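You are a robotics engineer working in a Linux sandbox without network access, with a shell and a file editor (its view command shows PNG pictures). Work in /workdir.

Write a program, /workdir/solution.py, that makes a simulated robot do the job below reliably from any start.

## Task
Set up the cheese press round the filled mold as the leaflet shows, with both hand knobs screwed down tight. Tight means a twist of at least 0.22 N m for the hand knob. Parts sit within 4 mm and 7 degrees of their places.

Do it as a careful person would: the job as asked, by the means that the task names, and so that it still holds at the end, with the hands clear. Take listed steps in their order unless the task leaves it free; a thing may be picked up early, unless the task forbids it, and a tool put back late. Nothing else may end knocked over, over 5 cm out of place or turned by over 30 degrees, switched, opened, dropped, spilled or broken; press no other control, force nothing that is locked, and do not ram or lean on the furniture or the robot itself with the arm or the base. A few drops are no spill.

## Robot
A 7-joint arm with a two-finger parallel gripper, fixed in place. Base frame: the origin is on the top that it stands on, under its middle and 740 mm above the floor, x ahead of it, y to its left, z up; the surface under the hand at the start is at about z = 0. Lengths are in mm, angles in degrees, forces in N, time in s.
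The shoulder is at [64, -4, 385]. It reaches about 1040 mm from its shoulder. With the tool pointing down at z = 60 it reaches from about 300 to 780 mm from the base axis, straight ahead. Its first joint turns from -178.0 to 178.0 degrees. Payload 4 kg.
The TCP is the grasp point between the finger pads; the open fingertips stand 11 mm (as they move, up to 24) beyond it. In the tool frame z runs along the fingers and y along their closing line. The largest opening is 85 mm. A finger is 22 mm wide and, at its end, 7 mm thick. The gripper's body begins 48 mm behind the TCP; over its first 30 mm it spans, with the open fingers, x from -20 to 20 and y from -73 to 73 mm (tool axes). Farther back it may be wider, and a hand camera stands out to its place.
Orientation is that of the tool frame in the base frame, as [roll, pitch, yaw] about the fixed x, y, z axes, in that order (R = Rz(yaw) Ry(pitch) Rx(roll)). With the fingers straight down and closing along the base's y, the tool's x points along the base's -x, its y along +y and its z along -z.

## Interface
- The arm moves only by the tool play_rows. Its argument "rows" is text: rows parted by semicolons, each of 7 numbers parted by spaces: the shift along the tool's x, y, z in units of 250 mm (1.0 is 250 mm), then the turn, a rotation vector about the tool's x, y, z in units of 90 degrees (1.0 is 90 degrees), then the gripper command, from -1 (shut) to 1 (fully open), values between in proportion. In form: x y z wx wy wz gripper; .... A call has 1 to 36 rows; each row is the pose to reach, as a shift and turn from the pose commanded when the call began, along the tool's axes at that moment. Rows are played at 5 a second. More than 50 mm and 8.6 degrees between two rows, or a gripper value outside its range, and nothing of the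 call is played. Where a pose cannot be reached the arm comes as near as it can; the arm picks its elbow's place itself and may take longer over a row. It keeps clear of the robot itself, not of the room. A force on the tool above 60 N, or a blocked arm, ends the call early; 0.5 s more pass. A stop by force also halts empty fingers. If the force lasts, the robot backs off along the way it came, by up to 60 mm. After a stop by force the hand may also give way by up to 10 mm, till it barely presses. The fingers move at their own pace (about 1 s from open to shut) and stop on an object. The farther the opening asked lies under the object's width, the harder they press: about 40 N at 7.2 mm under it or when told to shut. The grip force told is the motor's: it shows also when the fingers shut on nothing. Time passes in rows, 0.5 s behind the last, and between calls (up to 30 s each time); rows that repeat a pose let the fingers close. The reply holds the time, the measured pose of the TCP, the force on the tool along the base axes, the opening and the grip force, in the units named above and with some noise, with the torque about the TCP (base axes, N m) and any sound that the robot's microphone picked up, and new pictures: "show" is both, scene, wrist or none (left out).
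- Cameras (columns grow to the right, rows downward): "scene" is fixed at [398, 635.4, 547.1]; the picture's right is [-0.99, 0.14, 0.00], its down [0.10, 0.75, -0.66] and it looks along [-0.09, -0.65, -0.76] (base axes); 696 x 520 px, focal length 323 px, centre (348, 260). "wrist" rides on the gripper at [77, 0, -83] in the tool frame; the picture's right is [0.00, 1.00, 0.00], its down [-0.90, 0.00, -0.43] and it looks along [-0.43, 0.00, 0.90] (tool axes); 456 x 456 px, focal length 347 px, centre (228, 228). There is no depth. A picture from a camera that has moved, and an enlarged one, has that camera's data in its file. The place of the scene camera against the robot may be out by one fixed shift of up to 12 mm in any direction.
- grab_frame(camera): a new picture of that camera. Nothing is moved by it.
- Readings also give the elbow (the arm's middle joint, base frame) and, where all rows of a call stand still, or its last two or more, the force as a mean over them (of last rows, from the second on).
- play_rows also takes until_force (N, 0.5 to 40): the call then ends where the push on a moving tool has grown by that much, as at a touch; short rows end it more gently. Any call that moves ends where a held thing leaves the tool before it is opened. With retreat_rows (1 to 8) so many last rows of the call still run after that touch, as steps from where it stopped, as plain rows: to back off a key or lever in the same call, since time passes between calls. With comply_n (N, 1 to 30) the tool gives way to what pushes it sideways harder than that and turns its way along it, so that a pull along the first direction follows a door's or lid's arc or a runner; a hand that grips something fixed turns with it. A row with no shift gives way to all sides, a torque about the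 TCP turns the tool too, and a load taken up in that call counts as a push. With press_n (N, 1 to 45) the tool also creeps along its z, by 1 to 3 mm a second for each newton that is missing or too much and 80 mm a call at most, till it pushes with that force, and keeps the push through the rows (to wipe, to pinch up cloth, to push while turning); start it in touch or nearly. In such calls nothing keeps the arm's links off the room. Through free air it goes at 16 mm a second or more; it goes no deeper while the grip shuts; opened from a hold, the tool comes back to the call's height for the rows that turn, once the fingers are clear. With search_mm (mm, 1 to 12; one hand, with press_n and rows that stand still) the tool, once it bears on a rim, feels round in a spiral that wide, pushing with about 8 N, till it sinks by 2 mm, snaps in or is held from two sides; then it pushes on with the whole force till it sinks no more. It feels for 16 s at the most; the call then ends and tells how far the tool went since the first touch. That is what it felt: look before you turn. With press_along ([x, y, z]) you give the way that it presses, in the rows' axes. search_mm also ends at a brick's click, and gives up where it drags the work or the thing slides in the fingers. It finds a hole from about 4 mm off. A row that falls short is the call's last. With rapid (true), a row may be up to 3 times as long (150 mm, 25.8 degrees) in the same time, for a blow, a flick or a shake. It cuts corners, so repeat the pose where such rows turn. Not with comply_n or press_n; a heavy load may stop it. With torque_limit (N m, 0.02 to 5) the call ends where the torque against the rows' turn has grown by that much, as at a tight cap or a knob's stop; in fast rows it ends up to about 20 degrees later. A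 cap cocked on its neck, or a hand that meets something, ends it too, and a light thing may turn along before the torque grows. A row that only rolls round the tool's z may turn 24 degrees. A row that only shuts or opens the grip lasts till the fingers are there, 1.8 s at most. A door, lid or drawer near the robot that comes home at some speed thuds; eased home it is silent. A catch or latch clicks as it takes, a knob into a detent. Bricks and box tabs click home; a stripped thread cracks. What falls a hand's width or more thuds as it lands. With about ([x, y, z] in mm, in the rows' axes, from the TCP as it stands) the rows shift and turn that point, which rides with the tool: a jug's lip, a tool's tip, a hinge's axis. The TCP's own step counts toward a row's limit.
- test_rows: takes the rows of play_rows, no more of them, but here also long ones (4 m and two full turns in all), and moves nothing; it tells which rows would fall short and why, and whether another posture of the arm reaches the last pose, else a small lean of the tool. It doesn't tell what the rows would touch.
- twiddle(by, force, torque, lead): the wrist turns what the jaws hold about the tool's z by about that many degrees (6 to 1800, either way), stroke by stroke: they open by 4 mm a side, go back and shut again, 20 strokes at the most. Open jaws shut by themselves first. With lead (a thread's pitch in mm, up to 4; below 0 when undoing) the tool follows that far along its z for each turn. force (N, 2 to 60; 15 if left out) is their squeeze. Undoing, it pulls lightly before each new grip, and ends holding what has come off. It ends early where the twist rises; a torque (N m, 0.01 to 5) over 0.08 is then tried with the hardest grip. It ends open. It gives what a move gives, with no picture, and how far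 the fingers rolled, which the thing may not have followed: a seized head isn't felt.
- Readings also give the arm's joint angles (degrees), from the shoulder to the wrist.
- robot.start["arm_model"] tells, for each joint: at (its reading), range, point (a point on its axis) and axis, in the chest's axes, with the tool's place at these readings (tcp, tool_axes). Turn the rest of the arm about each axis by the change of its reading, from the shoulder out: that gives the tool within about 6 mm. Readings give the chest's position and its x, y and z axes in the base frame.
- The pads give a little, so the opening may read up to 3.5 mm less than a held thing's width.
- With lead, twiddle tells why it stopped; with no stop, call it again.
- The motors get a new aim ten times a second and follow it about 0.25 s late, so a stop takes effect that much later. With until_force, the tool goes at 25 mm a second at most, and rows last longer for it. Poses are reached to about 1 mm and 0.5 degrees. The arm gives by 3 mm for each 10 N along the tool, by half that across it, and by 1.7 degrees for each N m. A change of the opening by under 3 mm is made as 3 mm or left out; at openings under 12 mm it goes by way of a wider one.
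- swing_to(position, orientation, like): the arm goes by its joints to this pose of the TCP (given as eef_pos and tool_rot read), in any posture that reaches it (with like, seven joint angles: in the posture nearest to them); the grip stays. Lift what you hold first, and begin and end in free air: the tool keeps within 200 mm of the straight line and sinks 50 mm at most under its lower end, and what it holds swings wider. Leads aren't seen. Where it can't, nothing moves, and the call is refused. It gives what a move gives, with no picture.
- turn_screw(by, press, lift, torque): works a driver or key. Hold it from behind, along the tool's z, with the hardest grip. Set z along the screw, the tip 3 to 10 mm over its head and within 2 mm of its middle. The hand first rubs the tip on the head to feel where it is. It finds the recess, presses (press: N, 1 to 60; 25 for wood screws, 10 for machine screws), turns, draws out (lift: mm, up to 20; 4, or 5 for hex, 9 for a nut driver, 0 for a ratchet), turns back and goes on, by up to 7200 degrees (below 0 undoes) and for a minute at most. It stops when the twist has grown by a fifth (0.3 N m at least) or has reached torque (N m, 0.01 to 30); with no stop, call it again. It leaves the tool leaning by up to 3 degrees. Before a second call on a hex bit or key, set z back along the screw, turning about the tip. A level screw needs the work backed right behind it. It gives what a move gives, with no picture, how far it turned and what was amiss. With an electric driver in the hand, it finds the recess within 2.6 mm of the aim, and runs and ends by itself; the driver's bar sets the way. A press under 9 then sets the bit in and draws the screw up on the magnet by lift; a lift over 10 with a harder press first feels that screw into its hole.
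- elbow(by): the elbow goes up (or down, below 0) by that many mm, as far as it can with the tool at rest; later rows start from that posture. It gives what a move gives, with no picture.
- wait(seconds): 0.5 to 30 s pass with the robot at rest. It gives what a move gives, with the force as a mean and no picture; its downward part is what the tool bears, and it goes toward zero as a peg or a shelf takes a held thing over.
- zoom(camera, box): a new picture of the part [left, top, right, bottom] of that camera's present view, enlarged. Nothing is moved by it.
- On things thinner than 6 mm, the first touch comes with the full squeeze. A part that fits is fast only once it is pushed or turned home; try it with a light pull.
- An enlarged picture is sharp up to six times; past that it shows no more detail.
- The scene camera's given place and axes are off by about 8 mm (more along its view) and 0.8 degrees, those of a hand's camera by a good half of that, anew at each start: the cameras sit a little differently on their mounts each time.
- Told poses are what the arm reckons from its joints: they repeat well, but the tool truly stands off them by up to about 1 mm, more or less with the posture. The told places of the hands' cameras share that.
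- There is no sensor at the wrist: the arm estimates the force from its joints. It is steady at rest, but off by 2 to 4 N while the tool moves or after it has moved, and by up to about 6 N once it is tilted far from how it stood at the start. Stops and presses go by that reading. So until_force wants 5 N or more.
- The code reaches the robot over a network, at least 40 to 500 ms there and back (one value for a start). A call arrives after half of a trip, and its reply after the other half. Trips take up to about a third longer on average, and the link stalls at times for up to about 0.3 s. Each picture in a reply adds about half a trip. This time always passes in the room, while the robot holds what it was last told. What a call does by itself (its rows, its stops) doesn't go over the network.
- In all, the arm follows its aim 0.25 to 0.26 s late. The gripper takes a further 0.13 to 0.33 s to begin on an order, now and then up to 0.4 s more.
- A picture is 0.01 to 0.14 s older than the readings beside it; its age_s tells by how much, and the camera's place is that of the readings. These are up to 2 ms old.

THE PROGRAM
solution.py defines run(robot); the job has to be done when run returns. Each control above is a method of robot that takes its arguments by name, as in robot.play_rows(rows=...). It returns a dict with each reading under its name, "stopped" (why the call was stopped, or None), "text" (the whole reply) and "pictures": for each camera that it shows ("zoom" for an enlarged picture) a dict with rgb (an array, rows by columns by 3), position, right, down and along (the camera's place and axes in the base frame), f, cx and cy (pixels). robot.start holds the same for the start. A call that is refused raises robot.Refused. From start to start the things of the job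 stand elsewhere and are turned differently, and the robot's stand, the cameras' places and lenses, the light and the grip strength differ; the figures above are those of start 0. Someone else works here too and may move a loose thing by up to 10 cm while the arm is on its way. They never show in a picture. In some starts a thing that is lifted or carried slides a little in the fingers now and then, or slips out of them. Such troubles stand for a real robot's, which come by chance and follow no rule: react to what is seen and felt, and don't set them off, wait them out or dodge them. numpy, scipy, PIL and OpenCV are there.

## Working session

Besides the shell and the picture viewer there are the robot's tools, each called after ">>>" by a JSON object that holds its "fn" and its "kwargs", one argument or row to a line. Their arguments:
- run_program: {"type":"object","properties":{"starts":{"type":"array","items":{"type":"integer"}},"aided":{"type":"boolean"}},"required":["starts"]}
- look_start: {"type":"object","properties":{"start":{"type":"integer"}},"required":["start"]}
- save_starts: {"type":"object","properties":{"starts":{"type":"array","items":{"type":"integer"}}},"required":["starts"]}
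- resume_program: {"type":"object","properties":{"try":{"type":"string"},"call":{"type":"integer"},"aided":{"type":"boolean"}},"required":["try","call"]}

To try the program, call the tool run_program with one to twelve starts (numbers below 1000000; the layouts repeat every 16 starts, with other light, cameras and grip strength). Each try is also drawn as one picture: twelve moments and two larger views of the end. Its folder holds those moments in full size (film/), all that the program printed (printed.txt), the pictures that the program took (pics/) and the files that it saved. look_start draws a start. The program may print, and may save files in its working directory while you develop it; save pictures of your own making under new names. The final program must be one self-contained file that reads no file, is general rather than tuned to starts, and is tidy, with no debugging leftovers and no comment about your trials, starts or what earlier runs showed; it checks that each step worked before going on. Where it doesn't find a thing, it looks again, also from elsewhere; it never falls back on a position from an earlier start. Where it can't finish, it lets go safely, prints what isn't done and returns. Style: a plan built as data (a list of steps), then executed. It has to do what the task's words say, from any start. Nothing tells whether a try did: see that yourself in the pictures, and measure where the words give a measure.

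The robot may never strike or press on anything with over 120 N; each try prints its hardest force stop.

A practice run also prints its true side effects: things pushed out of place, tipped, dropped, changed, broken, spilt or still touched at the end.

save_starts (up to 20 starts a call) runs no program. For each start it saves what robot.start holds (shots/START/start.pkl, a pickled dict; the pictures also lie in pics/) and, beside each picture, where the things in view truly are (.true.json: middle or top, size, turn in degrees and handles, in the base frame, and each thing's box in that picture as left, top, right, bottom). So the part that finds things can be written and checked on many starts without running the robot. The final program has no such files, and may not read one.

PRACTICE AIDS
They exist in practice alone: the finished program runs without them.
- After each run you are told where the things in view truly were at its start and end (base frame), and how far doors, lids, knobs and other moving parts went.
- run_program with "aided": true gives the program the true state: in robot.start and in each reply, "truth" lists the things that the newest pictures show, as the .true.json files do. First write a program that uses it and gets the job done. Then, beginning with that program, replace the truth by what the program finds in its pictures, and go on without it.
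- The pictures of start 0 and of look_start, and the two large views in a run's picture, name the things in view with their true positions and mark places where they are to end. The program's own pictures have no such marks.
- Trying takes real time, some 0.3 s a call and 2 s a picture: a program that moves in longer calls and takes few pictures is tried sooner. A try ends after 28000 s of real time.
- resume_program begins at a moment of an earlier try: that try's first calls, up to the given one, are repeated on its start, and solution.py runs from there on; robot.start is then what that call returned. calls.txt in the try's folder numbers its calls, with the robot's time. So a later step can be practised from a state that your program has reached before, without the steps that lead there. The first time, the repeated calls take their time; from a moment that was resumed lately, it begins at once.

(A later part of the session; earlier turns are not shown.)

View /tmp/a.png

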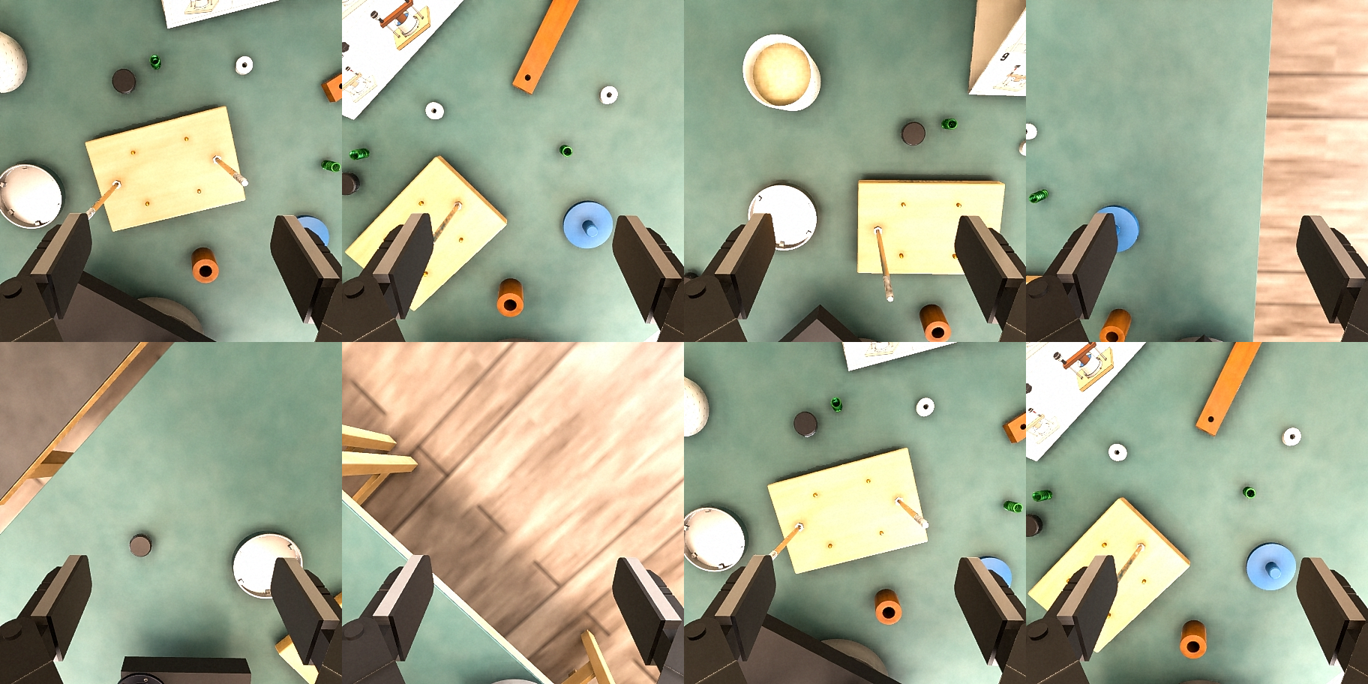

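```bash
cd /workdir/dev; cat src/c_vision.py; ls ../runs/034_start185 ../runs/034_start185/pics; cat ../runs/034_start185/printed.txt
```

```text
# ---------------------------------------------------------------- seeing

# Ranges of log(red / green), log(blue / green) and log(green), each less the table's.
COLOURS = {
    "table": ((-0.16, 0.11), (-0.11, 0.11), (-1.35, 9.0)),
    "wood": ((0.24, 0.80), (-0.7, 0.03), (-0.6, 9.0)),
    "steel": ((0.11, 0.52), (-0.22, 0.22), (-0.9, 9.0)),
    "cream": ((0.12, 0.46), (-0.38, 0.2), (-0.1, 9.0)),
    "white": ((0.10, 0.40), (-0.1, 0.2), (-0.15, 9.0)),
    "black": ((0.10, 0.55), (-0.25, 0.25), (-9.0, -0.15)),
    "dark": ((-0.10, 0.55), (-0.30, 0.30), (-9.0, -1.25)),
    "blue": ((-9.0, 0.10), (0.17, 9.0), (-9.0, 9.0)),
    "green": ((-9.0, 0.05), (-9.0, -0.15), (-9.0, 9.0)),
    "olive": ((-9.0, 0.33), (-9.0, -0.65), (-9.0, 9.0)),
    "brown": ((0.40, 9.0), (-9.0, 0.0), (-9.0, 0.3)),
}


def camera_pose(picture):
    pose = shift(picture["position"])
    axes = np.stack([picture["right"], picture["down"], picture["along"]], 1)
    pose[:3, :3] = Rotation.from_matrix(axes).as_matrix()
    return pose


def sample(image, pixels, outside=0.0):
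    flat = np.asarray(pixels, np.float32).reshape(-1, pixels.shape[-2], 2)
    values = cv2.remap(image, flat, None, cv2.INTER_LINEAR, borderValue=outside)
    return values.reshape(pixels.shape[:-1] + image.shape[2:])


class View:
    """A picture with its camera, its colours and the pixels that known things cover."""

    def __init__(self, picture, mount=np.eye(4)):
        self.camera = camera_pose(picture) @ mount
        self.focal = picture["f"]
        self.centre = np.array([picture["cx"], picture["cy"]]) - 0.5
        self.rgb = cv2.GaussianBlur(picture["rgb"].astype(np.float32), (0, 0), 0.8)
        red, green, blue = np.log(self.rgb + 4).transpose(2, 0, 1)
        tone = np.stack([red - green, blue - green, green], -1)
        table = (np.abs(tone[..., 0] + 0.22) < 0.15) & (np.abs(tone[..., 1] + 0.14) < 0.14)
        usual = np.float32([-0.18, -0.15, 4.65])
        self.tone = tone - (np.median(tone[table], 0) if table.mean() > 0.02 else usual)
        self.clear = np.ones(green.shape, np.float32)
        self.clear[:3] = self.clear[-3:] = self.clear[:, :3] = self.clear[:, -3:] = 0
        self.maps = {}

    @property
    def eye(self):
        return origin(self.camera)

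    def project(self, points, camera=None):
        camera = self.camera if camera is None else camera
        local = (points - origin(camera)) @ camera[:3, :3]
        return local[..., :2] / np.maximum(local[..., 2:], 1.0) * self.focal + self.centre

    def on_plane(self, pixel, height):
        ray = self.camera[:3, :3] @ np.append((pixel - self.centre) / self.focal, 1.0)
        return self.eye + ray * (height - self.eye[2]) / min(ray[2], -1e-3)

    def scale(self, point):
        """Pixels to the millimetre at a point."""
        return self.focal / max((point - self.eye) @ self.camera[:3, 2], 30.0)

    def hull_mask(self, points, margin):
        mask = np.zeros_like(self.clear)
        points = points[(points - self.eye) @ self.camera[:3, 2] > 10]
        if len(points) > 2:
            hull = cv2.convexHull(np.round(self.project(points)).astype(np.int32))
            cv2.fillConvexPoly(mask, hull, 1)
            cv2.polylines(mask, [hull], True, 1, max(2 * margin, 1))
        return mask

    def cover(self, points, margin=3):
        """Leaves out the pixels in the hull of some points."""
        self.clear *= 1 - self.hull_mask(points, margin)

    def cover_dark(self, points, margin):
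        """Leaves out the dark pixels in the hull of some points."""
        dark = cv2.morphologyEx(np.float32(self.tone[..., 2] < -0.45), cv2.MORPH_CLOSE, np.ones((15, 15)))
        self.clear *= 1 - self.hull_mask(points, margin) * cv2.dilate(dark, np.ones((2 * margin + 1,) * 2))

    def keep_only(self, points):
        """Leaves out the pixels outside the hull of some points."""
        self.clear *= self.hull_mask(points, 0)

    def colour(self, name):
        """How well each pixel has a colour, from 0 to 1."""
        if name not in self.maps:
            low, high = np.float32(COLOURS[name]).T
            depth = np.minimum(self.tone - low, high - self.tone) / np.float32([0.06, 0.06, 0.2])
            self.maps[name] = np.clip(depth.min(-1) + 0.5, 0, 1)
            if name == "green":     # against wood, the coils are olive and seem thinner
                olive = cv2.dilate(self.colour("olive"), np.ones((3, 3))) * (1 - self.colour("table"))
                self.maps[name] = filled_blobs(np.maximum(self.maps[name], olive))
            if name == "black":     # its upright faces mirror the table's colour
                self.maps[name] = np.maximum(self.maps[name], self.colour("dark"))
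        return self.maps[name]

    def chart(self, image, frame, xs, ys):
        """A map of the picture laid on a frame's x-y plane; not-a-number where it is unseen."""
        pixels = self.project(apply(frame, vec(*np.meshgrid(xs, ys))))
        return np.where(sample(self.clear, pixels) > 0.5, sample(image, pixels), np.nan)


def filled_blobs(image):
    """Closes the gaps between a spring's coils."""
    mask = cv2.morphologyEx(np.uint8(image > 0.5), cv2.MORPH_CLOSE, np.ones((5, 5), np.uint8))
    filled = np.zeros(image.shape, np.float32)
    for contour in cv2.findContours(mask, cv2.RETR_EXTERNAL, cv2.CHAIN_APPROX_SIMPLE)[0]:
        cv2.fillConvexPoly(filled, cv2.convexHull(contour), 1.0)
    return cv2.GaussianBlur(filled, (0, 0), 0.8)


def trace(view, edges_of, pose, camera=None):
    """A shape's edges with their pixels and their outward normals in a picture."""
    camera = view.camera if camera is None else camera
    edges = edges_of(origin(inverse(pose) @ camera))
    pixels = view.project(apply(pose, edges.points), camera)
    ahead = view.project(apply(pose, edges.points + 0.1 * edges.tangents), camera)
    normals = unit(ahead - pixels)[:, ::-1] * [1, -1]
    inward = ((pixels - pixels[edges.outer].mean(0)) * normals).sum(1) < 0
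    return edges, pixels, np.where(inward[:, None], -normals, normals)


def scan(view, kind, poses, offsets, band, on_table):
    """The best of some poses, each tried at all offsets, by the colours at its silhouette."""
    own, table = view.colour(kind.colour), view.colour("table")
    best = Thing(kind, poses[0], -1.0)
    for pose in poses:
        edges, _, normals = trace(view, outline(kind), pose)
        pixels = view.project(apply(pose, edges.points[edges.outer]) + offsets[:, None])
        step = normals[edges.outer] * max(2.3, band * view.scale(origin(pose)))
        inner, outer = pixels - step, pixels + step
        beyond = 1 - sample(own, outer)
        if on_table:
            beyond = np.maximum(0.6 * beyond, sample(table, outer))
        seen = sample(view.clear, inner) * sample(view.clear, outer)
        least = (0.6 if on_table else 0.25) * seen.shape[1]
        scores = (seen * sample(own, inner) * beyond).sum(1) / np.maximum(seen.sum(1), least)
        ranks = scores - 1e-4 * np.linalg.norm(offsets, axis=1)
        k = np.argmax(ranks)
        if ranks[k] > best.score:
            best = Thing(kind, shift(offsets[k]) @ pose, ranks[k])
    return best


def nearest_edges(image, pixels, normals, reach):
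    """How far along each normal the plainest edge lies, and how strong it is."""
    steps = span(reach + 1, 0.5)
    line = pixels[:, None] + steps[:, None] * normals[:, None]
    sideways = (normals[:, ::-1] * [1, -1])[:, None]
    profile = sum(sample(image, line + s * sideways) for s in (-1.2, 0, 1.2)) / 3
    profile = profile.reshape(len(pixels), len(steps), -1)
    slope = np.linalg.norm(profile[:, 2:] - profile[:, :-2], axis=2)
    before, here, after = slope[:, :-2], slope[:, 1:-1], slope[:, 2:]
    steps = steps[2:-2]
    peaks = here * ((here >= before) & (here >= after))
    pick = np.arange(len(pixels)), np.argmax(peaks * np.exp(-(steps / reach) ** 2), 1)
    curve = np.minimum((before - 2 * here + after)[pick], -1e-6)
    return steps[pick[1]] + np.clip((before - after)[pick] / curve, -1, 1) / 4, peaks[pick]


def fit(views, edges_of, pose, frame, spread, reaches, mount_spread=(0,) * 6, by_colour=None):
    """Draws a shape's edges onto those of the pictures.

    The pose may shift and turn in the given frame, and the camera on its mount, each by about
    its spread. Gives the pose, the mount's correction and the share of the edges that agree.
    """
    spread = np.array([*spread, *mount_spread], float)
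    free = np.flatnonzero(spread)
    images = [v.rgb if by_colour is None else 100 * v.colour(by_colour) for v in views]
    relative = inverse(frame) @ pose

    def traces(x):
        moved = frame @ nudge(x[:6]) @ relative
        return [trace(v, edges_of, moved, v.camera @ nudge(x[6:])) for v in views]

    x = np.zeros(12)
    for reach in reaches:
        now = traces(x)
        found = [nearest_edges(image, *t[1:], reach) for image, t in zip(images, now)]
        gaps, strengths = np.concatenate(found, 1)
        seen = np.concatenate([(edges.seen & (edges.outer | (by_colour is None))) * sample(view.clear, pixels)
                               for view, (edges, pixels, _) in zip(views, now)])
        weights = seen * np.clip((strengths - 2.5) / 8, 0, 1)
        slopes = np.stack([np.concatenate([((m[1] - t[1]) * t[2]).sum(1) / 0.01 for m, t in
                                           zip(traces(x + 0.01 * np.eye(12)[k]), now)])
                           for k in free], 1)
        step, width = np.zeros(len(free)), max(reach / 3, 0.6)
        for _ in range(8):
            trust = weights / (1 + ((gaps - slopes @ step) / width) ** 2) ** 2 / width ** 2
            step = np.linalg.solve(slopes.T @ (trust[:, None] * slopes) + np.diag(spread[free] ** -2),
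                                   slopes.T @ (trust * gaps) - x[free] / spread[free] ** 2)
        x[free] += step
    agree = (weights > 0.2) & (np.abs(gaps - slopes @ step) < (1.2 if by_colour is None else 2.5))
    share = agree.sum() / max((seen > 0.5).sum(), 20)
    return frame @ nudge(x[:6]) @ relative, nudge(x[6:]), share


def fit_thing(views, thing, frame, spread, reach):
    """A thing's pose to a fraction of a pixel; reach is how far off it may be."""
    pixels = max(reach * views[0].scale(thing.middle), 2.5)
    pose, _, share = fit(views, outline(thing.kind), thing.pose, frame, spread,
                         np.geomspace(pixels, 2.0, 5),
                         by_colour="green" if thing.kind is SPRING else None)
    return Thing(thing.kind, pose, share)


def fit_on_table(views, thing, reach):
    """As fit_thing, for a thing that rests on something level."""
    turning = 0.0 if thing.tilt in (0, 180) and thing.kind is not BAR else reach if thing.kind is BAR else 4 * reach
    return fit_thing(views, thing, shift(thing.middle), (reach, reach, 0.35, 0, 0, turning), reach)


def distinct(things, count, gap):
    """The best few of some guesses at a thing that differ by more than a gap."""
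    picked = []
    for thing in sorted(things, key=lambda t: -t.score):
        if len(picked) < count and all(mismatch(thing, other) > gap for other in picked):
            picked.append(thing)
    return picked


def edge_scan(view, kind, poses, offsets, count):
    """Of some poses, each tried at all offsets, the few whose edges lie best on the picture's."""
    image = 100 * view.colour(kind.colour) if kind is SPRING else view.rgb
    found = []
    for pose in poses:
        edges, _, normals = trace(view, outline(kind), pose)
        pixels = view.project(apply(pose, edges.points[edges.seen]) + offsets[:, None])
        step = 1.5 * normals[edges.seen]
        contrast = (sample(image, pixels + step) - sample(image, pixels - step)).reshape(*pixels.shape[:2], -1)
        seen = sample(view.clear, pixels)
        strength = np.clip((np.linalg.norm(contrast, axis=2) - 4) / 20, 0, 1)
        scores = (seen * strength).sum(1) / np.maximum(seen.sum(1), 0.25 * seen.shape[1])
        found += [Thing(kind, shift(offsets[k]) @ pose, scores[k]) for k in np.argsort(-scores)[:12]]
    return distinct(found, count, 3.0)


def colour_share(view, thing):
    """How much of a thing's silhouette has the thing's colour just inside it."""
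    edges, pixels, normals = trace(view, outline(thing.kind), thing.pose)
    inner = (pixels - normals * max(1.5, 1.5 * view.scale(thing.middle)))[edges.outer]
    seen = sample(view.clear, inner)
    return (seen * sample(view.colour(thing.kind.colour), inner)).sum() / max(seen.sum(), 8)


def find_in_fingers(view, held):
    """A held thing's pose. It may have slid down and sagged or, less likely, been pushed askew."""
    kind, expected = held.kind, view.tool @ held.pose
    pivot = view.tool @ shift([0, 0, fingertip(kind.grip_width) - 8])
    loose = 1.0 * (kind is BAR or kind.grip_offset > 0)
    plain = 1.0 * (kind is not SPRING)      # the ends of a coil are too uneven to show more than a slide
    sags = np.arange(0, 14, 1.5) * np.sign(held.pose[1, 3]) if kind.grip_offset else np.zeros(1)
    sagged, swung = (pivot @ turn(vec(*grid(*turns))) @ inverse(pivot) @ expected
                     for turns in ((sags, [0]), (sags[::3], span(15, 2.5))))
    guesses = [Thing(kind, expected)] + edge_scan(view, kind, sagged, vec(z=np.arange(-25, 9, 0.75)), 4)
    if plain:
        x, z = grid(span(10, 0.75), np.arange(-9, 25, 0.75))
        guesses += edge_scan(view, kind, swung, vec(x, 0, z) @ view.tool[:3, :3].T, 4)
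    found = [fit_thing([view], guess, pivot, (plain, 0.5 * plain, 1.5, plain + loose, 1.5 * plain, loose), 1.5)
             for guess in guesses]
    ranks = []
    for thing in found:
        change = inverse(pivot) @ thing.pose @ inverse(expected) @ pivot
        colours = scan(view, kind, [thing.pose], np.zeros((1, 3)), 1.5, False).score
        thing.score = np.sqrt(thing.score * max(colours, 0))
        ranks.append(thing.score - 0.025 * abs(change[0, 3]) - 0.003 * abs(change[2, 3])
                     - 0.008 * abs(rotation_vector(change)[1]) - 0.08 * (thing is not found[0]))
    return found[np.argmax(ranks)]


def match_on_table(view, kind, place, radius, tilt=0):
    """The likeliest pose of a thing that rests on the table within a radius of a place."""
    coarse = min(6.0, kind.radius / 3)
    headings, step = rest_headings(kind, tilt)
    poses = resting(kind, place, headings, tilt)
    rough = scan(view, kind, poses, vec(*grid(*[span(radius, coarse)] * 2)), coarse, True)
    poses = resting(kind, rough.middle, rough.heading + np.unique(span(0.75, 0.25) * step), tilt)
    return scan(view, kind, poses, vec(*grid(*[span(7.5, 1.5)] * 2)), 7.0 if kind is BOARD else 2.2, True)


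def verified(views, thing, propped=False):
    """A thing fitted to all pictures that show its place, scored by its edges and its colours there."""
    points = apply(thing.pose, hull_points(thing.kind))
    shown = np.array([sample(v.clear, v.project(points)).mean() for v in views])
    views = [v for v, share in zip(views, shown) if share >= min(0.6, shown.max())]
    if propped:
        turning = 3.0 if thing.kind is BAR else 12.0 * (thing.tilt % 180 > 0)
        thing = fit_thing(views, thing, shift(thing.middle), (4, 4, 2, 3, 3, turning), 6.0)
    thing = fit_on_table(views, thing, 3.0)
    offsets = vec(*grid(*[span(1.5, 1.5)] * 2))
    colours = np.mean([scan(v, thing.kind, [thing.pose], offsets, 2.2, True).score for v in views])
    if propped:                 # what is round it may have its own colour
        colours = max(colours, 0.6 * thing.score * np.mean([colour_share(v, thing) for v in views]))
    return Thing(thing.kind, thing.pose, np.sqrt(max(thing.score * colours, 0)))


def end_for_end(thing):
    """A lying thing turned round about the middle of its body."""
    pivot = shift(apply(thing.pose, vec(z=[np.mean(thing.kind.body)]))[0])
    return Thing(thing.kind, pivot @ turn([0, 0, 180]) @ inverse(pivot) @ thing.pose)


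def matches_on_table(views, kind, place):
    """A fallen thing near a place, in each way that it may lie on the table."""
    guesses = [match_on_table(view, kind, place, 30, tilt) for tilt in (0, *kind.tilts) for view in views]
    guesses += [end_for_end(t) for t in guesses if kind is KNOB and t.tilt == 90]
    return [verified(views, t) for t in guesses]


def matches_on_press(views, kind, rests):
    """A fallen thing in the likeliest of some rests on the press, given as poses with their offsets."""
    guesses = []
    for view in views:
        band = min(6.0, kind.radius / 3)
        found = [scan(view, kind, [pose], offsets, band, False) for pose, offsets in rests]
        for tilt in (0, *kind.tilts):
            guesses += distinct([t for t in found if t.tilt == tilt], 2 if tilt else 5, band)
    guesses += [end_for_end(t) for t in guesses if kind is KNOB and t.tilt == 90]
    return [verified(views, t, propped=True) for t in guesses]


def likeliest(things):
    """The best match for a fallen thing; of two that are about as good, the one in the commoner rest."""
    note("rests", [(t.tilt, int(t.standing), int(t.bottom), round(float(t.score), 2)) for t in sorted(things, key=lambda t: -t.score)[:5]])
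    return max(things, key=lambda t: t.score + 0.03 * (t.tilt == 0) + 0.04 * t.standing - 0.05 * (t.tilt % 90 > 0))


def sightings(view, kind, least=0.45, tilts=()):
    """All things of a kind that a picture shows on the table, the plainest first."""
    mask = np.uint8(view.colour(kind.colour) * view.clear > 0.5)
    mask = cv2.morphologyEx(mask, cv2.MORPH_CLOSE, np.ones((3, 3), np.uint8))
    _, _, stats, centres = cv2.connectedComponentsWithStats(mask)
    size = max(kind.half_length, kind.radius)
    found = []
    for area, centre in zip(stats[1:, cv2.CC_STAT_AREA], centres[1:]):
        place = view.on_plane(centre, sum(kind.body) / 2)
        slant = unit(view.eye - place)[2]
        share = area / view.scale(place) ** 2 / (np.pi * size * kind.radius) / slant
        if 0.25 < share < 12 and slant > 0.3 and np.hypot(*place[:2]) < 1200:
            found += [match_on_table(view, kind, place, 0.5 * size + 10 * min(share, 6), tilt)
                      for tilt in (0, *tilts)]
    return sorted((t for t in found if t.score > least), key=lambda t: -t.score)


def shows_gone(view, thing):
    """Whether a picture shows bare table where a thing is thought to be."""
    points = apply(thing.pose, hull_points(thing.kind))
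    pixels = view.project(points + 0.25 * (thing.middle - points))
    return (sample(view.clear, pixels) * sample(view.colour("table"), pixels)).mean() > 0.6


def towards_lug(view, pan):
    """The pan's pose with x towards one of its six lugs, which show where its floor is not smooth."""
    angles = np.radians(np.arange(0, 360, 1.5))
    ring = vec(np.cos(angles), np.sin(angles))
    pixels = view.project(apply(pan.pose, np.stack([ring * r + z * UP for r, z in
                                                    ((53, 4), (54.5, 6), (56, 8), (57.5, 9))])))
    shade = sample(np.ascontiguousarray(view.tone[..., 2]), pixels)
    rough = np.abs(2 * shade - np.roll(shade, 4, 1) - np.roll(shade, -4, 1))
    seen = sample(view.clear, pixels)
    seen = seen * np.roll(seen, 4, 1) * np.roll(seen, -4, 1)
    rough = np.minimum(rough, 0.3)
    rough = (rough - (rough * seen).sum() / max(seen.sum(), 1)) * seen
    return pan.pose @ turn(vec(z=np.degrees(np.angle((rough * np.exp(6j * angles)).sum())) / 6))


def table_charts(views, frame, xs, ys, colour):
    """For each cell of the table, the most that any picture shows of a colour there."""
    return np.fmax.reduce([v.chart(v.colour(colour), frame, xs, ys) for v in views])


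def find_wall(views, board):
    """How far the table is seen to go on behind the board."""
    xs, ys = span(600, 10), np.arange(0, 800, 5.0)
    rows = (table_charts(views, board, xs, ys, "table") > 0.7).sum(1) > 8
    return ys[rows].max() if rows.any() else 0.0


def find_leaflet(views, board):
    """The frame at the middle of the leaflet's foot, if seen: paper behind it, table before and beside."""
    cell, half = 5.0, LEAFLET_WIDTH / 2
    xs, ys = span(900, cell), span(700, cell)
    paper, table = (np.nan_to_num(table_charts(views, board, xs, ys, colour))
                    for colour in ("white", "table"))
    paper = np.float32(paper * (1 - table))
    x, y = np.meshgrid(span(260, cell), span(80, cell))
    best, frame = 0.5, None
    for heading in span(15, 1.5):
        u, v = apply(turn([0, 0, -heading]), vec(x, y))[..., :2].transpose(2, 0, 1)
        strips = ((paper, (np.abs(u) < half) & (v > 0) & (v < 15)),
                  (table, (np.abs(u) < half) & (v < 0) & (v > -15)),
                  (table, (np.abs(np.abs(u) - half - 15) < 15) & (np.abs(v) < 15)))
        score = np.prod([cv2.filter2D(np.float32(image), -1, np.float32(strip / strip.sum()))
                         for image, strip in strips], 0)
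        row, column = np.unravel_index(np.argmax(score), score.shape)
        if score[row, column] > best:
            best, frame = score[row, column], board @ nudge([xs[column], ys[row], 0, 0, 0, heading])
    return frame


../runs/034_start185:
calls.txt
film
film.png
pics
printed.txt
solution.py

../runs/034_start185/pics:
000_scene.json
000_scene.png
000_wrist.json
000_wrist.png
001_scene.json
001_scene.png
005_wrist.json
005_wrist.png
008_wrist.json
008_wrist.png
012_wrist.json
012_wrist.png
016_wrist.json
016_wrist.png
020_wrist.json
020_wrist.png
025_wrist.json
025_wrist.png
028_scene.json
028_scene.png
032_wrist.json
032_wrist.png
035_wrist.json
035_wrist.png
039_wrist.json
039_wrist.png
043_wrist.json
043_wrist.png
047_wrist.json
047_wrist.png
052_wrist.json
052_wrist.png
055_scene.json
055_scene.png
059_wrist.json
059_wrist.png
062_wrist.json
062_wrist.png
066_wrist.json
066_wrist.png
070_wrist.json
070_wrist.png
074_wrist.json
074_wrist.png
077_wrist.json
077_wrist.png
081_wrist.json
081_wrist.png
084_wrist.json
084_wrist.png
089_wrist.json
089_wrist.png
094_wrist.json
094_wrist.png
096_scene.json
096_scene.png
099_wrist.json
099_wrist.png
103_wrist.json
103_wrist.png
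106_wrist.json
106_wrist.png
110_wrist.json
110_wrist.png
113_wrist.json
113_wrist.png
119_wrist.json
119_wrist.png
121_scene.json
121_scene.png
124_wrist.json
124_wrist.png
128_wrist.json
128_wrist.png
131_wrist.json
131_wrist.png
134_wrist.json
134_wrist.png
138_wrist.json
138_wrist.png
143_wrist.json
143_wrist.png
145_scene.json
145_scene.png
148_wrist.json
148_wrist.png
151_wrist.json
151_wrist.png
155_wrist.json
155_wrist.png
158_wrist.json
158_wrist.png
162_wrist.json
162_wrist.png
166_wrist.json
166_wrist.png
169_scene.json
169_scene.png
172_wrist.json
172_wrist.png
175_wrist.json
175_wrist.png
178_wrist.json
178_wrist.png
182_wrist.json
182_wrist.png
185_wrist.json
185_wrist.png
188_wrist.json
188_wrist.png
192_wrist.json
192_wrist.png
195_wrist.json
195_wrist.png
199_wrist.json
199_wrist.png
204_wrist.json
204_wrist.png
206_scene.json
206_scene.png
209_wrist.json
209_wrist.png
212_wrist.json
212_wrist.png
215_wrist.json
215_wrist.png
219_wrist.json
219_wrist.png
222_wrist.json
222_wrist.png
227_wrist.json
227_wrist.png
229_scene.json
229_scene.png
232_wrist.json
232_wrist.png
235_wrist.json
235_wrist.png
238_wrist.json
238_wrist.png
242_wrist.json
242_wrist.png
245_wrist.json
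245_wrist.png
248_wrist.json
248_wrist.png
251_wrist.json
251_wrist.png
254_wrist.json
254_wrist.png
259_wrist.json
259_wrist.png
263_wrist.json
263_wrist.png
265_scene.json
265_scene.png
268_wrist.json
268_wrist.png
271_wrist.json
271_wrist.png
274_wrist.json
274_wrist.png
277_wrist.json
277_wrist.png
281_wrist.json
281_wrist.png
285_wrist.json
285_wrist.png
287_scene.json
287_scene.png
290_wrist.json
290_wrist.png
293_wrist.json
293_wrist.png
296_wrist.json
296_wrist.png
299_wrist.json
299_wrist.png
303_wrist.json
303_wrist.png
307_wrist.json
307_wrist.png
309_scene.json
309_scene.png
312_wrist.json
312_wrist.png
315_wrist.json
315_wrist.png
318_wrist.json
318_wrist.png
321_wrist.json
321_wrist.png
324_wrist.json
324_wrist.png
328_wrist.json
328_wrist.png
331_wrist.json
331_wrist.png
334_wrist.json
334_wrist.png
338_wrist.json
338_wrist.png
343_wrist.json
343_wrist.png
Not done: press base found; parts found; whey pan between the pins; filled mold in the pan; follower on the curd; pusher block on the follower; pressure bar over both rods; spring on the first rod; spring on the second rod; thrust collar on the first rod; thrust collar on the second rod; hand knob screwed onto the first rod; hand knob screwed onto the second rod; both hand knobs tight.
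```

```bash
cd /workdir/dev; cat src/a_head.py src/b_things.py; cat t_graze.py; cat build.sh clean.sh ed.py
```

```text
"""Sets up the cheese press round the filled mold and screws both hand knobs tight.

The hand camera is calibrated on the press, the table is surveyed, and the steps of
PLAN are carried out in the leaflet's order. Lengths are in mm and angles in degrees;
a pose is a 4 x 4 matrix in the robot's base frame.
"""
from contextlib import suppress
from dataclasses import dataclass, replace

import cv2
import numpy as np
from scipy.spatial.transform import Rotation


class Setback(Exception):
    """Something went otherwise than meant; the step may be tried again."""


# ---------------------------------------------------------------- poses

UP = np.array([0.0, 0.0, 1.0])


def unit(v):
    return v / np.maximum(np.linalg.norm(v, axis=-1, keepdims=True), 1e-9)


def wrap(angle):
    return (angle + 180.0) % 360.0 - 180.0


def vec(x=0.0, y=0.0, z=0.0):
    return np.stack(np.broadcast_arrays(x, y, z), -1).astype(float)


def shift(offset):
    offset = np.asarray(offset, float)
    pose = np.tile(np.eye(4), offset.shape[:-1] + (1, 1))
    pose[..., :3, 3] = offset
    return pose


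def turn(rotation_vector):
    v = np.asarray(rotation_vector, float)
    pose = shift(np.zeros(v.shape))
    matrices = Rotation.from_rotvec(v.reshape(-1, 3), degrees=True).as_matrix()
    pose[..., :3, :3] = matrices.reshape(v.shape + (3,))
    return pose


def nudge(six):
    return shift(six[:3]) @ turn(six[3:])


def inverse(pose):
    return np.linalg.inv(pose)


def origin(pose):
    return pose[..., :3, 3]


def apply(pose, points):
    return points @ np.swapaxes(pose[..., :3, :3], -1, -2) + origin(pose)[..., None, :]


def rotation_vector(pose):
    return Rotation.from_matrix(pose[..., :3, :3]).as_rotvec(degrees=True)


def bearing(v):
    return np.degrees(np.arctan2(v[..., 1], v[..., 0]))


def angle_between(a, b):
    return np.degrees(np.arccos(np.clip((unit(a) * unit(b)).sum(-1), -1.0, 1.0)))


def righting(axis):
    """The least turn that sets an axis upright."""
    return turn(unit(np.cross(axis, UP)) * angle_between(axis, UP))


def grid(*ranges):
    return [g.ravel() for g in np.meshgrid(*ranges, indexing="ij")]


def span(half, step):
    return np.arange(-round(half / step), round(half / step) + 1) * float(step)


def corners(xs, ys, zs):
    return vec(*grid(xs, ys, zs))


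FINGERS_DOWN = turn([180.0, 0.0, 0.0])


def stance(heading, lean=0.0):
    """Fingers down, the camera on the side of heading, the wrist leant towards it."""
    return turn(vec(z=heading)) @ turn(vec(y=lean)) @ FINGERS_DOWN


# ---------------------------------------------------------------- the things

@dataclass(frozen=True)
class Kind:
    """A thing's shape in its own frame: z up, the origin under its middle."""
    name: str
    colour: str
    height: float
    radius: float               # of a round body; half the width of a long one
    body: tuple                 # the heights between which the main body lies
    half_length: float = 0.0    # of a long body
    circles: tuple = ()         # further edges, on its top or its foot: (x, z, radius)
    grip_width: float = 0.0
    grip_floor: float = 0.0     # the fingertips stay above this height
    grip_offset: float = 0.0    # from the axis to the wall, for things held by their wall
    hollow: float = 0.0         # the height of the floor inside its wall
    tilts: tuple = ()           # in which it may lie after a fall; without 180, its ends are alike


ROD_OFFSET, ROD_RADIUS, ROD_TOP, BOARD_TOP = 90.0, 4.0, 217.0, 32.0

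BOARD = Kind("press base", "wood", BOARD_TOP, 85.0, (9.4, 30.6), half_length=125.0)
PAN = Kind("whey pan", "steel", 20.0, 62.3, (0.0, 20.0),
           grip_width=3.8, grip_floor=5.5, grip_offset=60.5, hollow=2.0)
MOLD = Kind("filled mold", "cream", 78.0, 50.2, (0.0, 78.0), circles=((0, 78.0, 47.0),),
            grip_width=4.5, grip_floor=57.0, grip_offset=48.2, hollow=50.0)
FOLLOWER = Kind("follower", "blue", 38.0, 45.0, (0.0, 12.0), circles=((0, 38.0, 9.0),),
                grip_width=22.0, grip_floor=14.5)
PUSHER = Kind("pusher block", "brown", 46.0, 24.0, (0.0, 46.0), circles=((0, 46.0, 11.8), (0, 0.0, 11.8)),
              grip_width=48.0, grip_floor=20.0, tilts=(90,))
BAR = Kind("pressure bar", "brown", 18.0, 18.0, (0.0, 18.0), half_length=110.0,
           circles=((-ROD_OFFSET, 18.0, 5.0), (ROD_OFFSET, 18.0, 5.0)),
           grip_width=36.0, grip_floor=2.5)
SPRING = Kind("spring", "green", 34.0, 8.5, (0.0, 34.0), grip_width=17.0, grip_floor=12.0, tilts=(90,))
COLLAR = Kind("thrust collar", "white", 11.0, 14.0, (0.0, 11.0), circles=((0, 11.0, 4.5), (0, 0.0, 4.5)),
              grip_width=28.0, grip_floor=2.0, tilts=(90,))
KNOB = Kind("hand knob", "black", 23.0, 19.9, (8.5, 21.0), circles=((0, 23.0, 17.9), (0, 0.0, 4.7)),
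            grip_width=39.5, grip_floor=6.0, tilts=(39, 90, 180))
RIM = replace(PAN, grip_floor=10.0)     # the pan as it is gripped above its lugs
HUB = Kind("knob's hub", "black", KNOB.body[0], 9.5, (0.0, KNOB.body[0]))

LEAFLET_WIDTH, LEAFLET_DEPTH, LEAFLET_HEIGHT, LEAFLET_LEAN = 420.0, 195.0, 266.0, 27.0


@dataclass(eq=False)
class Thing:
    kind: Kind
    pose: np.ndarray
    score: float = 0.0

    @property
    def middle(self):
        return apply(self.pose, vec(z=[self.kind.height / 2]))[0]

    @property
    def tilt(self):
        """The nearest of the tilts in which it can rest."""
        now = angle_between(self.pose[:3, 2], UP)
        return min((0, *self.kind.tilts), key=lambda tilt: abs(tilt - now))

    @property
    def bottom(self):
        return apply(self.pose, hull_points(self.kind))[:, 2].min()

    @property
    def standing(self):
        """Whether it stands upright on the table."""
        return angle_between(self.pose[:3, 2], UP) < 0.1 and self.bottom < 5

    @property
    def heading(self):
        return bearing(self.pose[:3, 1]) - 90


@dataclass
class Edges:
    """Sample points on a shape's edges, as seen from one eye point."""
    points: np.ndarray
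    tangents: np.ndarray
    seen: np.ndarray
    outer: np.ndarray           # on the silhouette


def join(pieces):
    columns = [[p[0], np.broadcast_to(p[1], p[0].shape),
                np.broadcast_to(p[2], len(p[0])), np.broadcast_to(p[3], len(p[0]))]
               for p in pieces]
    return Edges(*(np.concatenate(column) for column in zip(*columns)))


def spokes(count):
    angles = np.arange(count) * 2 * np.pi / count
    return vec(np.cos(angles), np.sin(angles))


def circle_edge(eye, x, z, radius):
    out = spokes(16 if radius < 8 else 32)
    return out * radius + [x, 0, z], np.cross(UP, out), (eye[2] > z) == (z > 0), False


def flank_edges(eye, x, radius, low, high):
    """The two lines along which an upright cylinder's side turns out of sight."""
    distance = np.hypot(eye[0] - x, eye[1])
    angles, heights = grid(np.array([-1, 1]) * np.arccos(min(radius / distance, 1.0))
                           + np.arctan2(eye[1], eye[0] - x), np.linspace(low, high, 10)[1:-1])
    points = vec(x + radius * np.cos(angles), radius * np.sin(angles), heights)
    return points, UP, distance - radius > 0.15 * abs(eye[2] - high)


def drum_edges(kind, eye):
    low, high = kind.body
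    out = spokes(48)
    side = out @ eye > kind.radius
    pieces = [(out * kind.radius + [0, 0, z], np.cross(UP, out), side | cap, side != cap)
              for z, cap in ((low, eye[2] < low), (high, eye[2] > high))]
    return pieces + [flank_edges(eye, 0.0, kind.radius, low, high) + (True,)]


def knob_edges(kind, eye):
    """The body's edges, and the hub's where the body doesn't hide them."""
    pieces, low = drum_edges(kind, eye), kind.body[0]
    for points, tangents, seen, outer in drum_edges(HUB, eye):
        crossing = points + (eye - points) * (low - points[:, 2:]) / (eye[2] - points[:, 2:] + 1e-9)
        beside = np.hypot(crossing[:, 0], crossing[:, 1]) > kind.radius
        pieces.append((points, tangents, seen & (beside | (eye[2] < low)), outer & beside))
    return pieces


def bead_edges(kind, eye):
    """The outer side of a rolled rim."""
    out, thickness = spokes(72), kind.radius - kind.grip_offset
    core, along = out * kind.grip_offset + [0, 0, kind.height - thickness], np.cross(UP, out)
    return [(core + thickness * unit(np.cross(along, eye - core)), along, True, True)]


def box_edges(kind, eye):
    low, high = kind.body
    pieces = []
    for out in spokes(4):
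        along = np.cross(UP, out)
        depth, length = (np.abs(v[:2]) @ [kind.half_length, kind.radius] for v in (out, along))
        line = out * depth + np.linspace(4 - length, length - 4, 8 + int(length / 6))[:, None] * along
        side = out @ eye > depth
        for z, cap in ((low, eye[2] < low), (high, eye[2] > high)):
            pieces.append((line + [0, 0, z], along, side | cap, side != cap))
    return pieces


def outline(kind):
    """The function that gives a thing's edges for an eye point in the thing's frame."""
    def edges(eye):
        body = {BAR: box_edges, BOARD: box_edges, PAN: bead_edges, KNOB: knob_edges}.get(kind, drum_edges)
        return join(body(kind, eye) + [circle_edge(eye, *circle) for circle in kind.circles])
    return edges


def press_outline(bare_from):
    """The board's silhouette and the rods' ends, which are bare above the given heights."""
    def edges(eye):
        pieces = [(p, t, seen & outer, outer) for p, t, seen, outer in box_edges(BOARD, eye)]
        for x, low in bare_from.items():
            low = min(max(low, ROD_TOP - 32), ROD_TOP - 4)
            pieces.append(circle_edge(eye, x, ROD_TOP, 3.0))
            pieces.append(flank_edges(eye, x, ROD_RADIUS, low, ROD_TOP - 3) + (False,))
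        return join(pieces)
    return edges


def mismatch(first, second):
    """How far apart two poses of a thing put its corners."""
    points = hull_points(first.kind)
    return np.linalg.norm(apply(first.pose, points) - apply(second.pose, points), axis=1).max()


def hull_points(kind):
    """Points whose convex hull holds the thing."""
    if kind.half_length:
        return corners([-kind.half_length, kind.half_length], [-kind.radius, kind.radius],
                       [0, kind.height])
    ring = spokes(16) * kind.radius
    foot = spokes(16) * HUB.radius if kind is KNOB else ring
    top = ring * (0.25 if kind is FOLLOWER else 1.0)
    return np.concatenate([foot, ring + kind.body[0] * UP, ring + kind.body[1] * UP, top + kind.height * UP])


def rest_headings(kind, tilt):
    """Enough headings to tell all ways apart in which a thing lies in a tilt, and their spacing."""
    step = 6.0 if kind.half_length else 15.0 if tilt % 180 else 360.0
    return np.arange(0, 360 if kind is KNOB else 180, step), step % 360


def resting(kind, place, heading=0.0, tilt=0.0):
    """The pose of a thing on the table with its middle over a place, tilted towards a heading."""
    pose = turn(vec(y=tilt)) @ shift(-kind.height / 2 * UP)
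    lowest = apply(pose, hull_points(kind))[..., 2].min(-1)
    return shift(vec(place[..., 0], place[..., 1], -lowest)) @ turn(vec(z=heading)) @ pose


import os,sys,pickle,glob,json
os.chdir('/tmp')
exec(open('/workdir/solution.py').read())
w,i=resumed(None,sorted(glob.glob('/workdir/runs/030_start152/state*'))[2])
print(PLAN[i].words)
D='/workdir/runs/029_start152/pics/'
def view(n):
    p=json.load(open(D+'%03d_wrist.json'%n)); p['rgb']=np.array(_Im.open(D+'%03d_wrist.png'%n).convert('RGB'))
    v=View(p,w.mount); v.tool=camera_pose(p)@inverse(w.arm.told_mount); cover_hand(v,23.8,4)
    for hull in w.room.stand_hulls() + w.room.backdrop_hulls() + w.room.rod_hulls(): v.cover(hull)
    return v
true=Thing(PAN,shift([85,185,0]))
for n in [int(f[-13:-10]) for f in sorted(glob.glob(D+'*wrist.png'))][13:]:
    v=view(n); tilt=angle_between(v.camera[:3,2],-UP)
    if np.linalg.norm(v.eye-true.middle)>480: continue
    e=fit_on_table([v],true,2.5); cs=colour_share(v,true); g=shows_gone(v,true)
    m=match_on_table(w.table_only(v),PAN,true.middle,20.0)
    s=[verified([v],t) for t in sightings(v,PAN)]
    print(n,'tilt %.0f'%tilt,origin(v.tool).round(),'match',round(m.score,2),(m.middle-true.middle).round(1)[:2],'edge',round(e.score,2),(e.middle-true.middle).round(1)[:2],'colour',round(cs,2),'gone',g,[(t.middle[:2].round(),round(t.score,2)) for t in s])
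g=w.grips(true); k=np.argsort(g.cost)[:8]
print(np.isfinite(g.cost).sum())
for j in k: print(g.cost[j],origin(g.tool[j]),angle_between(g.tool[j][:3,2],-UP),angle_between((g.tool[j]@w.arm.told_mount)[:3,2],-UP))
#!/bin/sh
cd /workdir/dev; cat src/[a-z]_*.py hooks.py "$@" > ../solution.py; python3 -m py_compile ../solution.py; rm -rf ../__pycache__; date
#!/bin/sh
cd /workdir/dev; cat src/[a-z]_*.py | grep -v '^ *note(' > ../solution.py; python3 -m py_compile ../solution.py; rm -rf ../__pycache__
grep -n 'note(' ../solution.py; awk 'length > 120 {print FILENAME": "FNR": "length}' ../solution.py; wc -l ../solution.py; date
"""sub(file, old, new): exact, unique replacement; between(file, first, upto, new): replaces a span."""
def _p(f): 
    import glob; return glob.glob('/workdir/dev/src/%s_*.py'%f)[0] if len(f)==1 else '/workdir/dev/'+f
def sub(f,old,new):
    s=open(_p(f)).read(); assert s.count(old)==1,(f,s.count(old),old[:70]); open(_p(f),'w').write(s.replace(old,new))
def between(f,a,b,new):
    s=open(_p(f)).read(); assert s.count(a)==1,(f,s.count(a),a); i=s.index(a); j=s.index(b,i+1) if b else len(s); open(_p(f),'w').write(s[:i]+new+s[j:])
```

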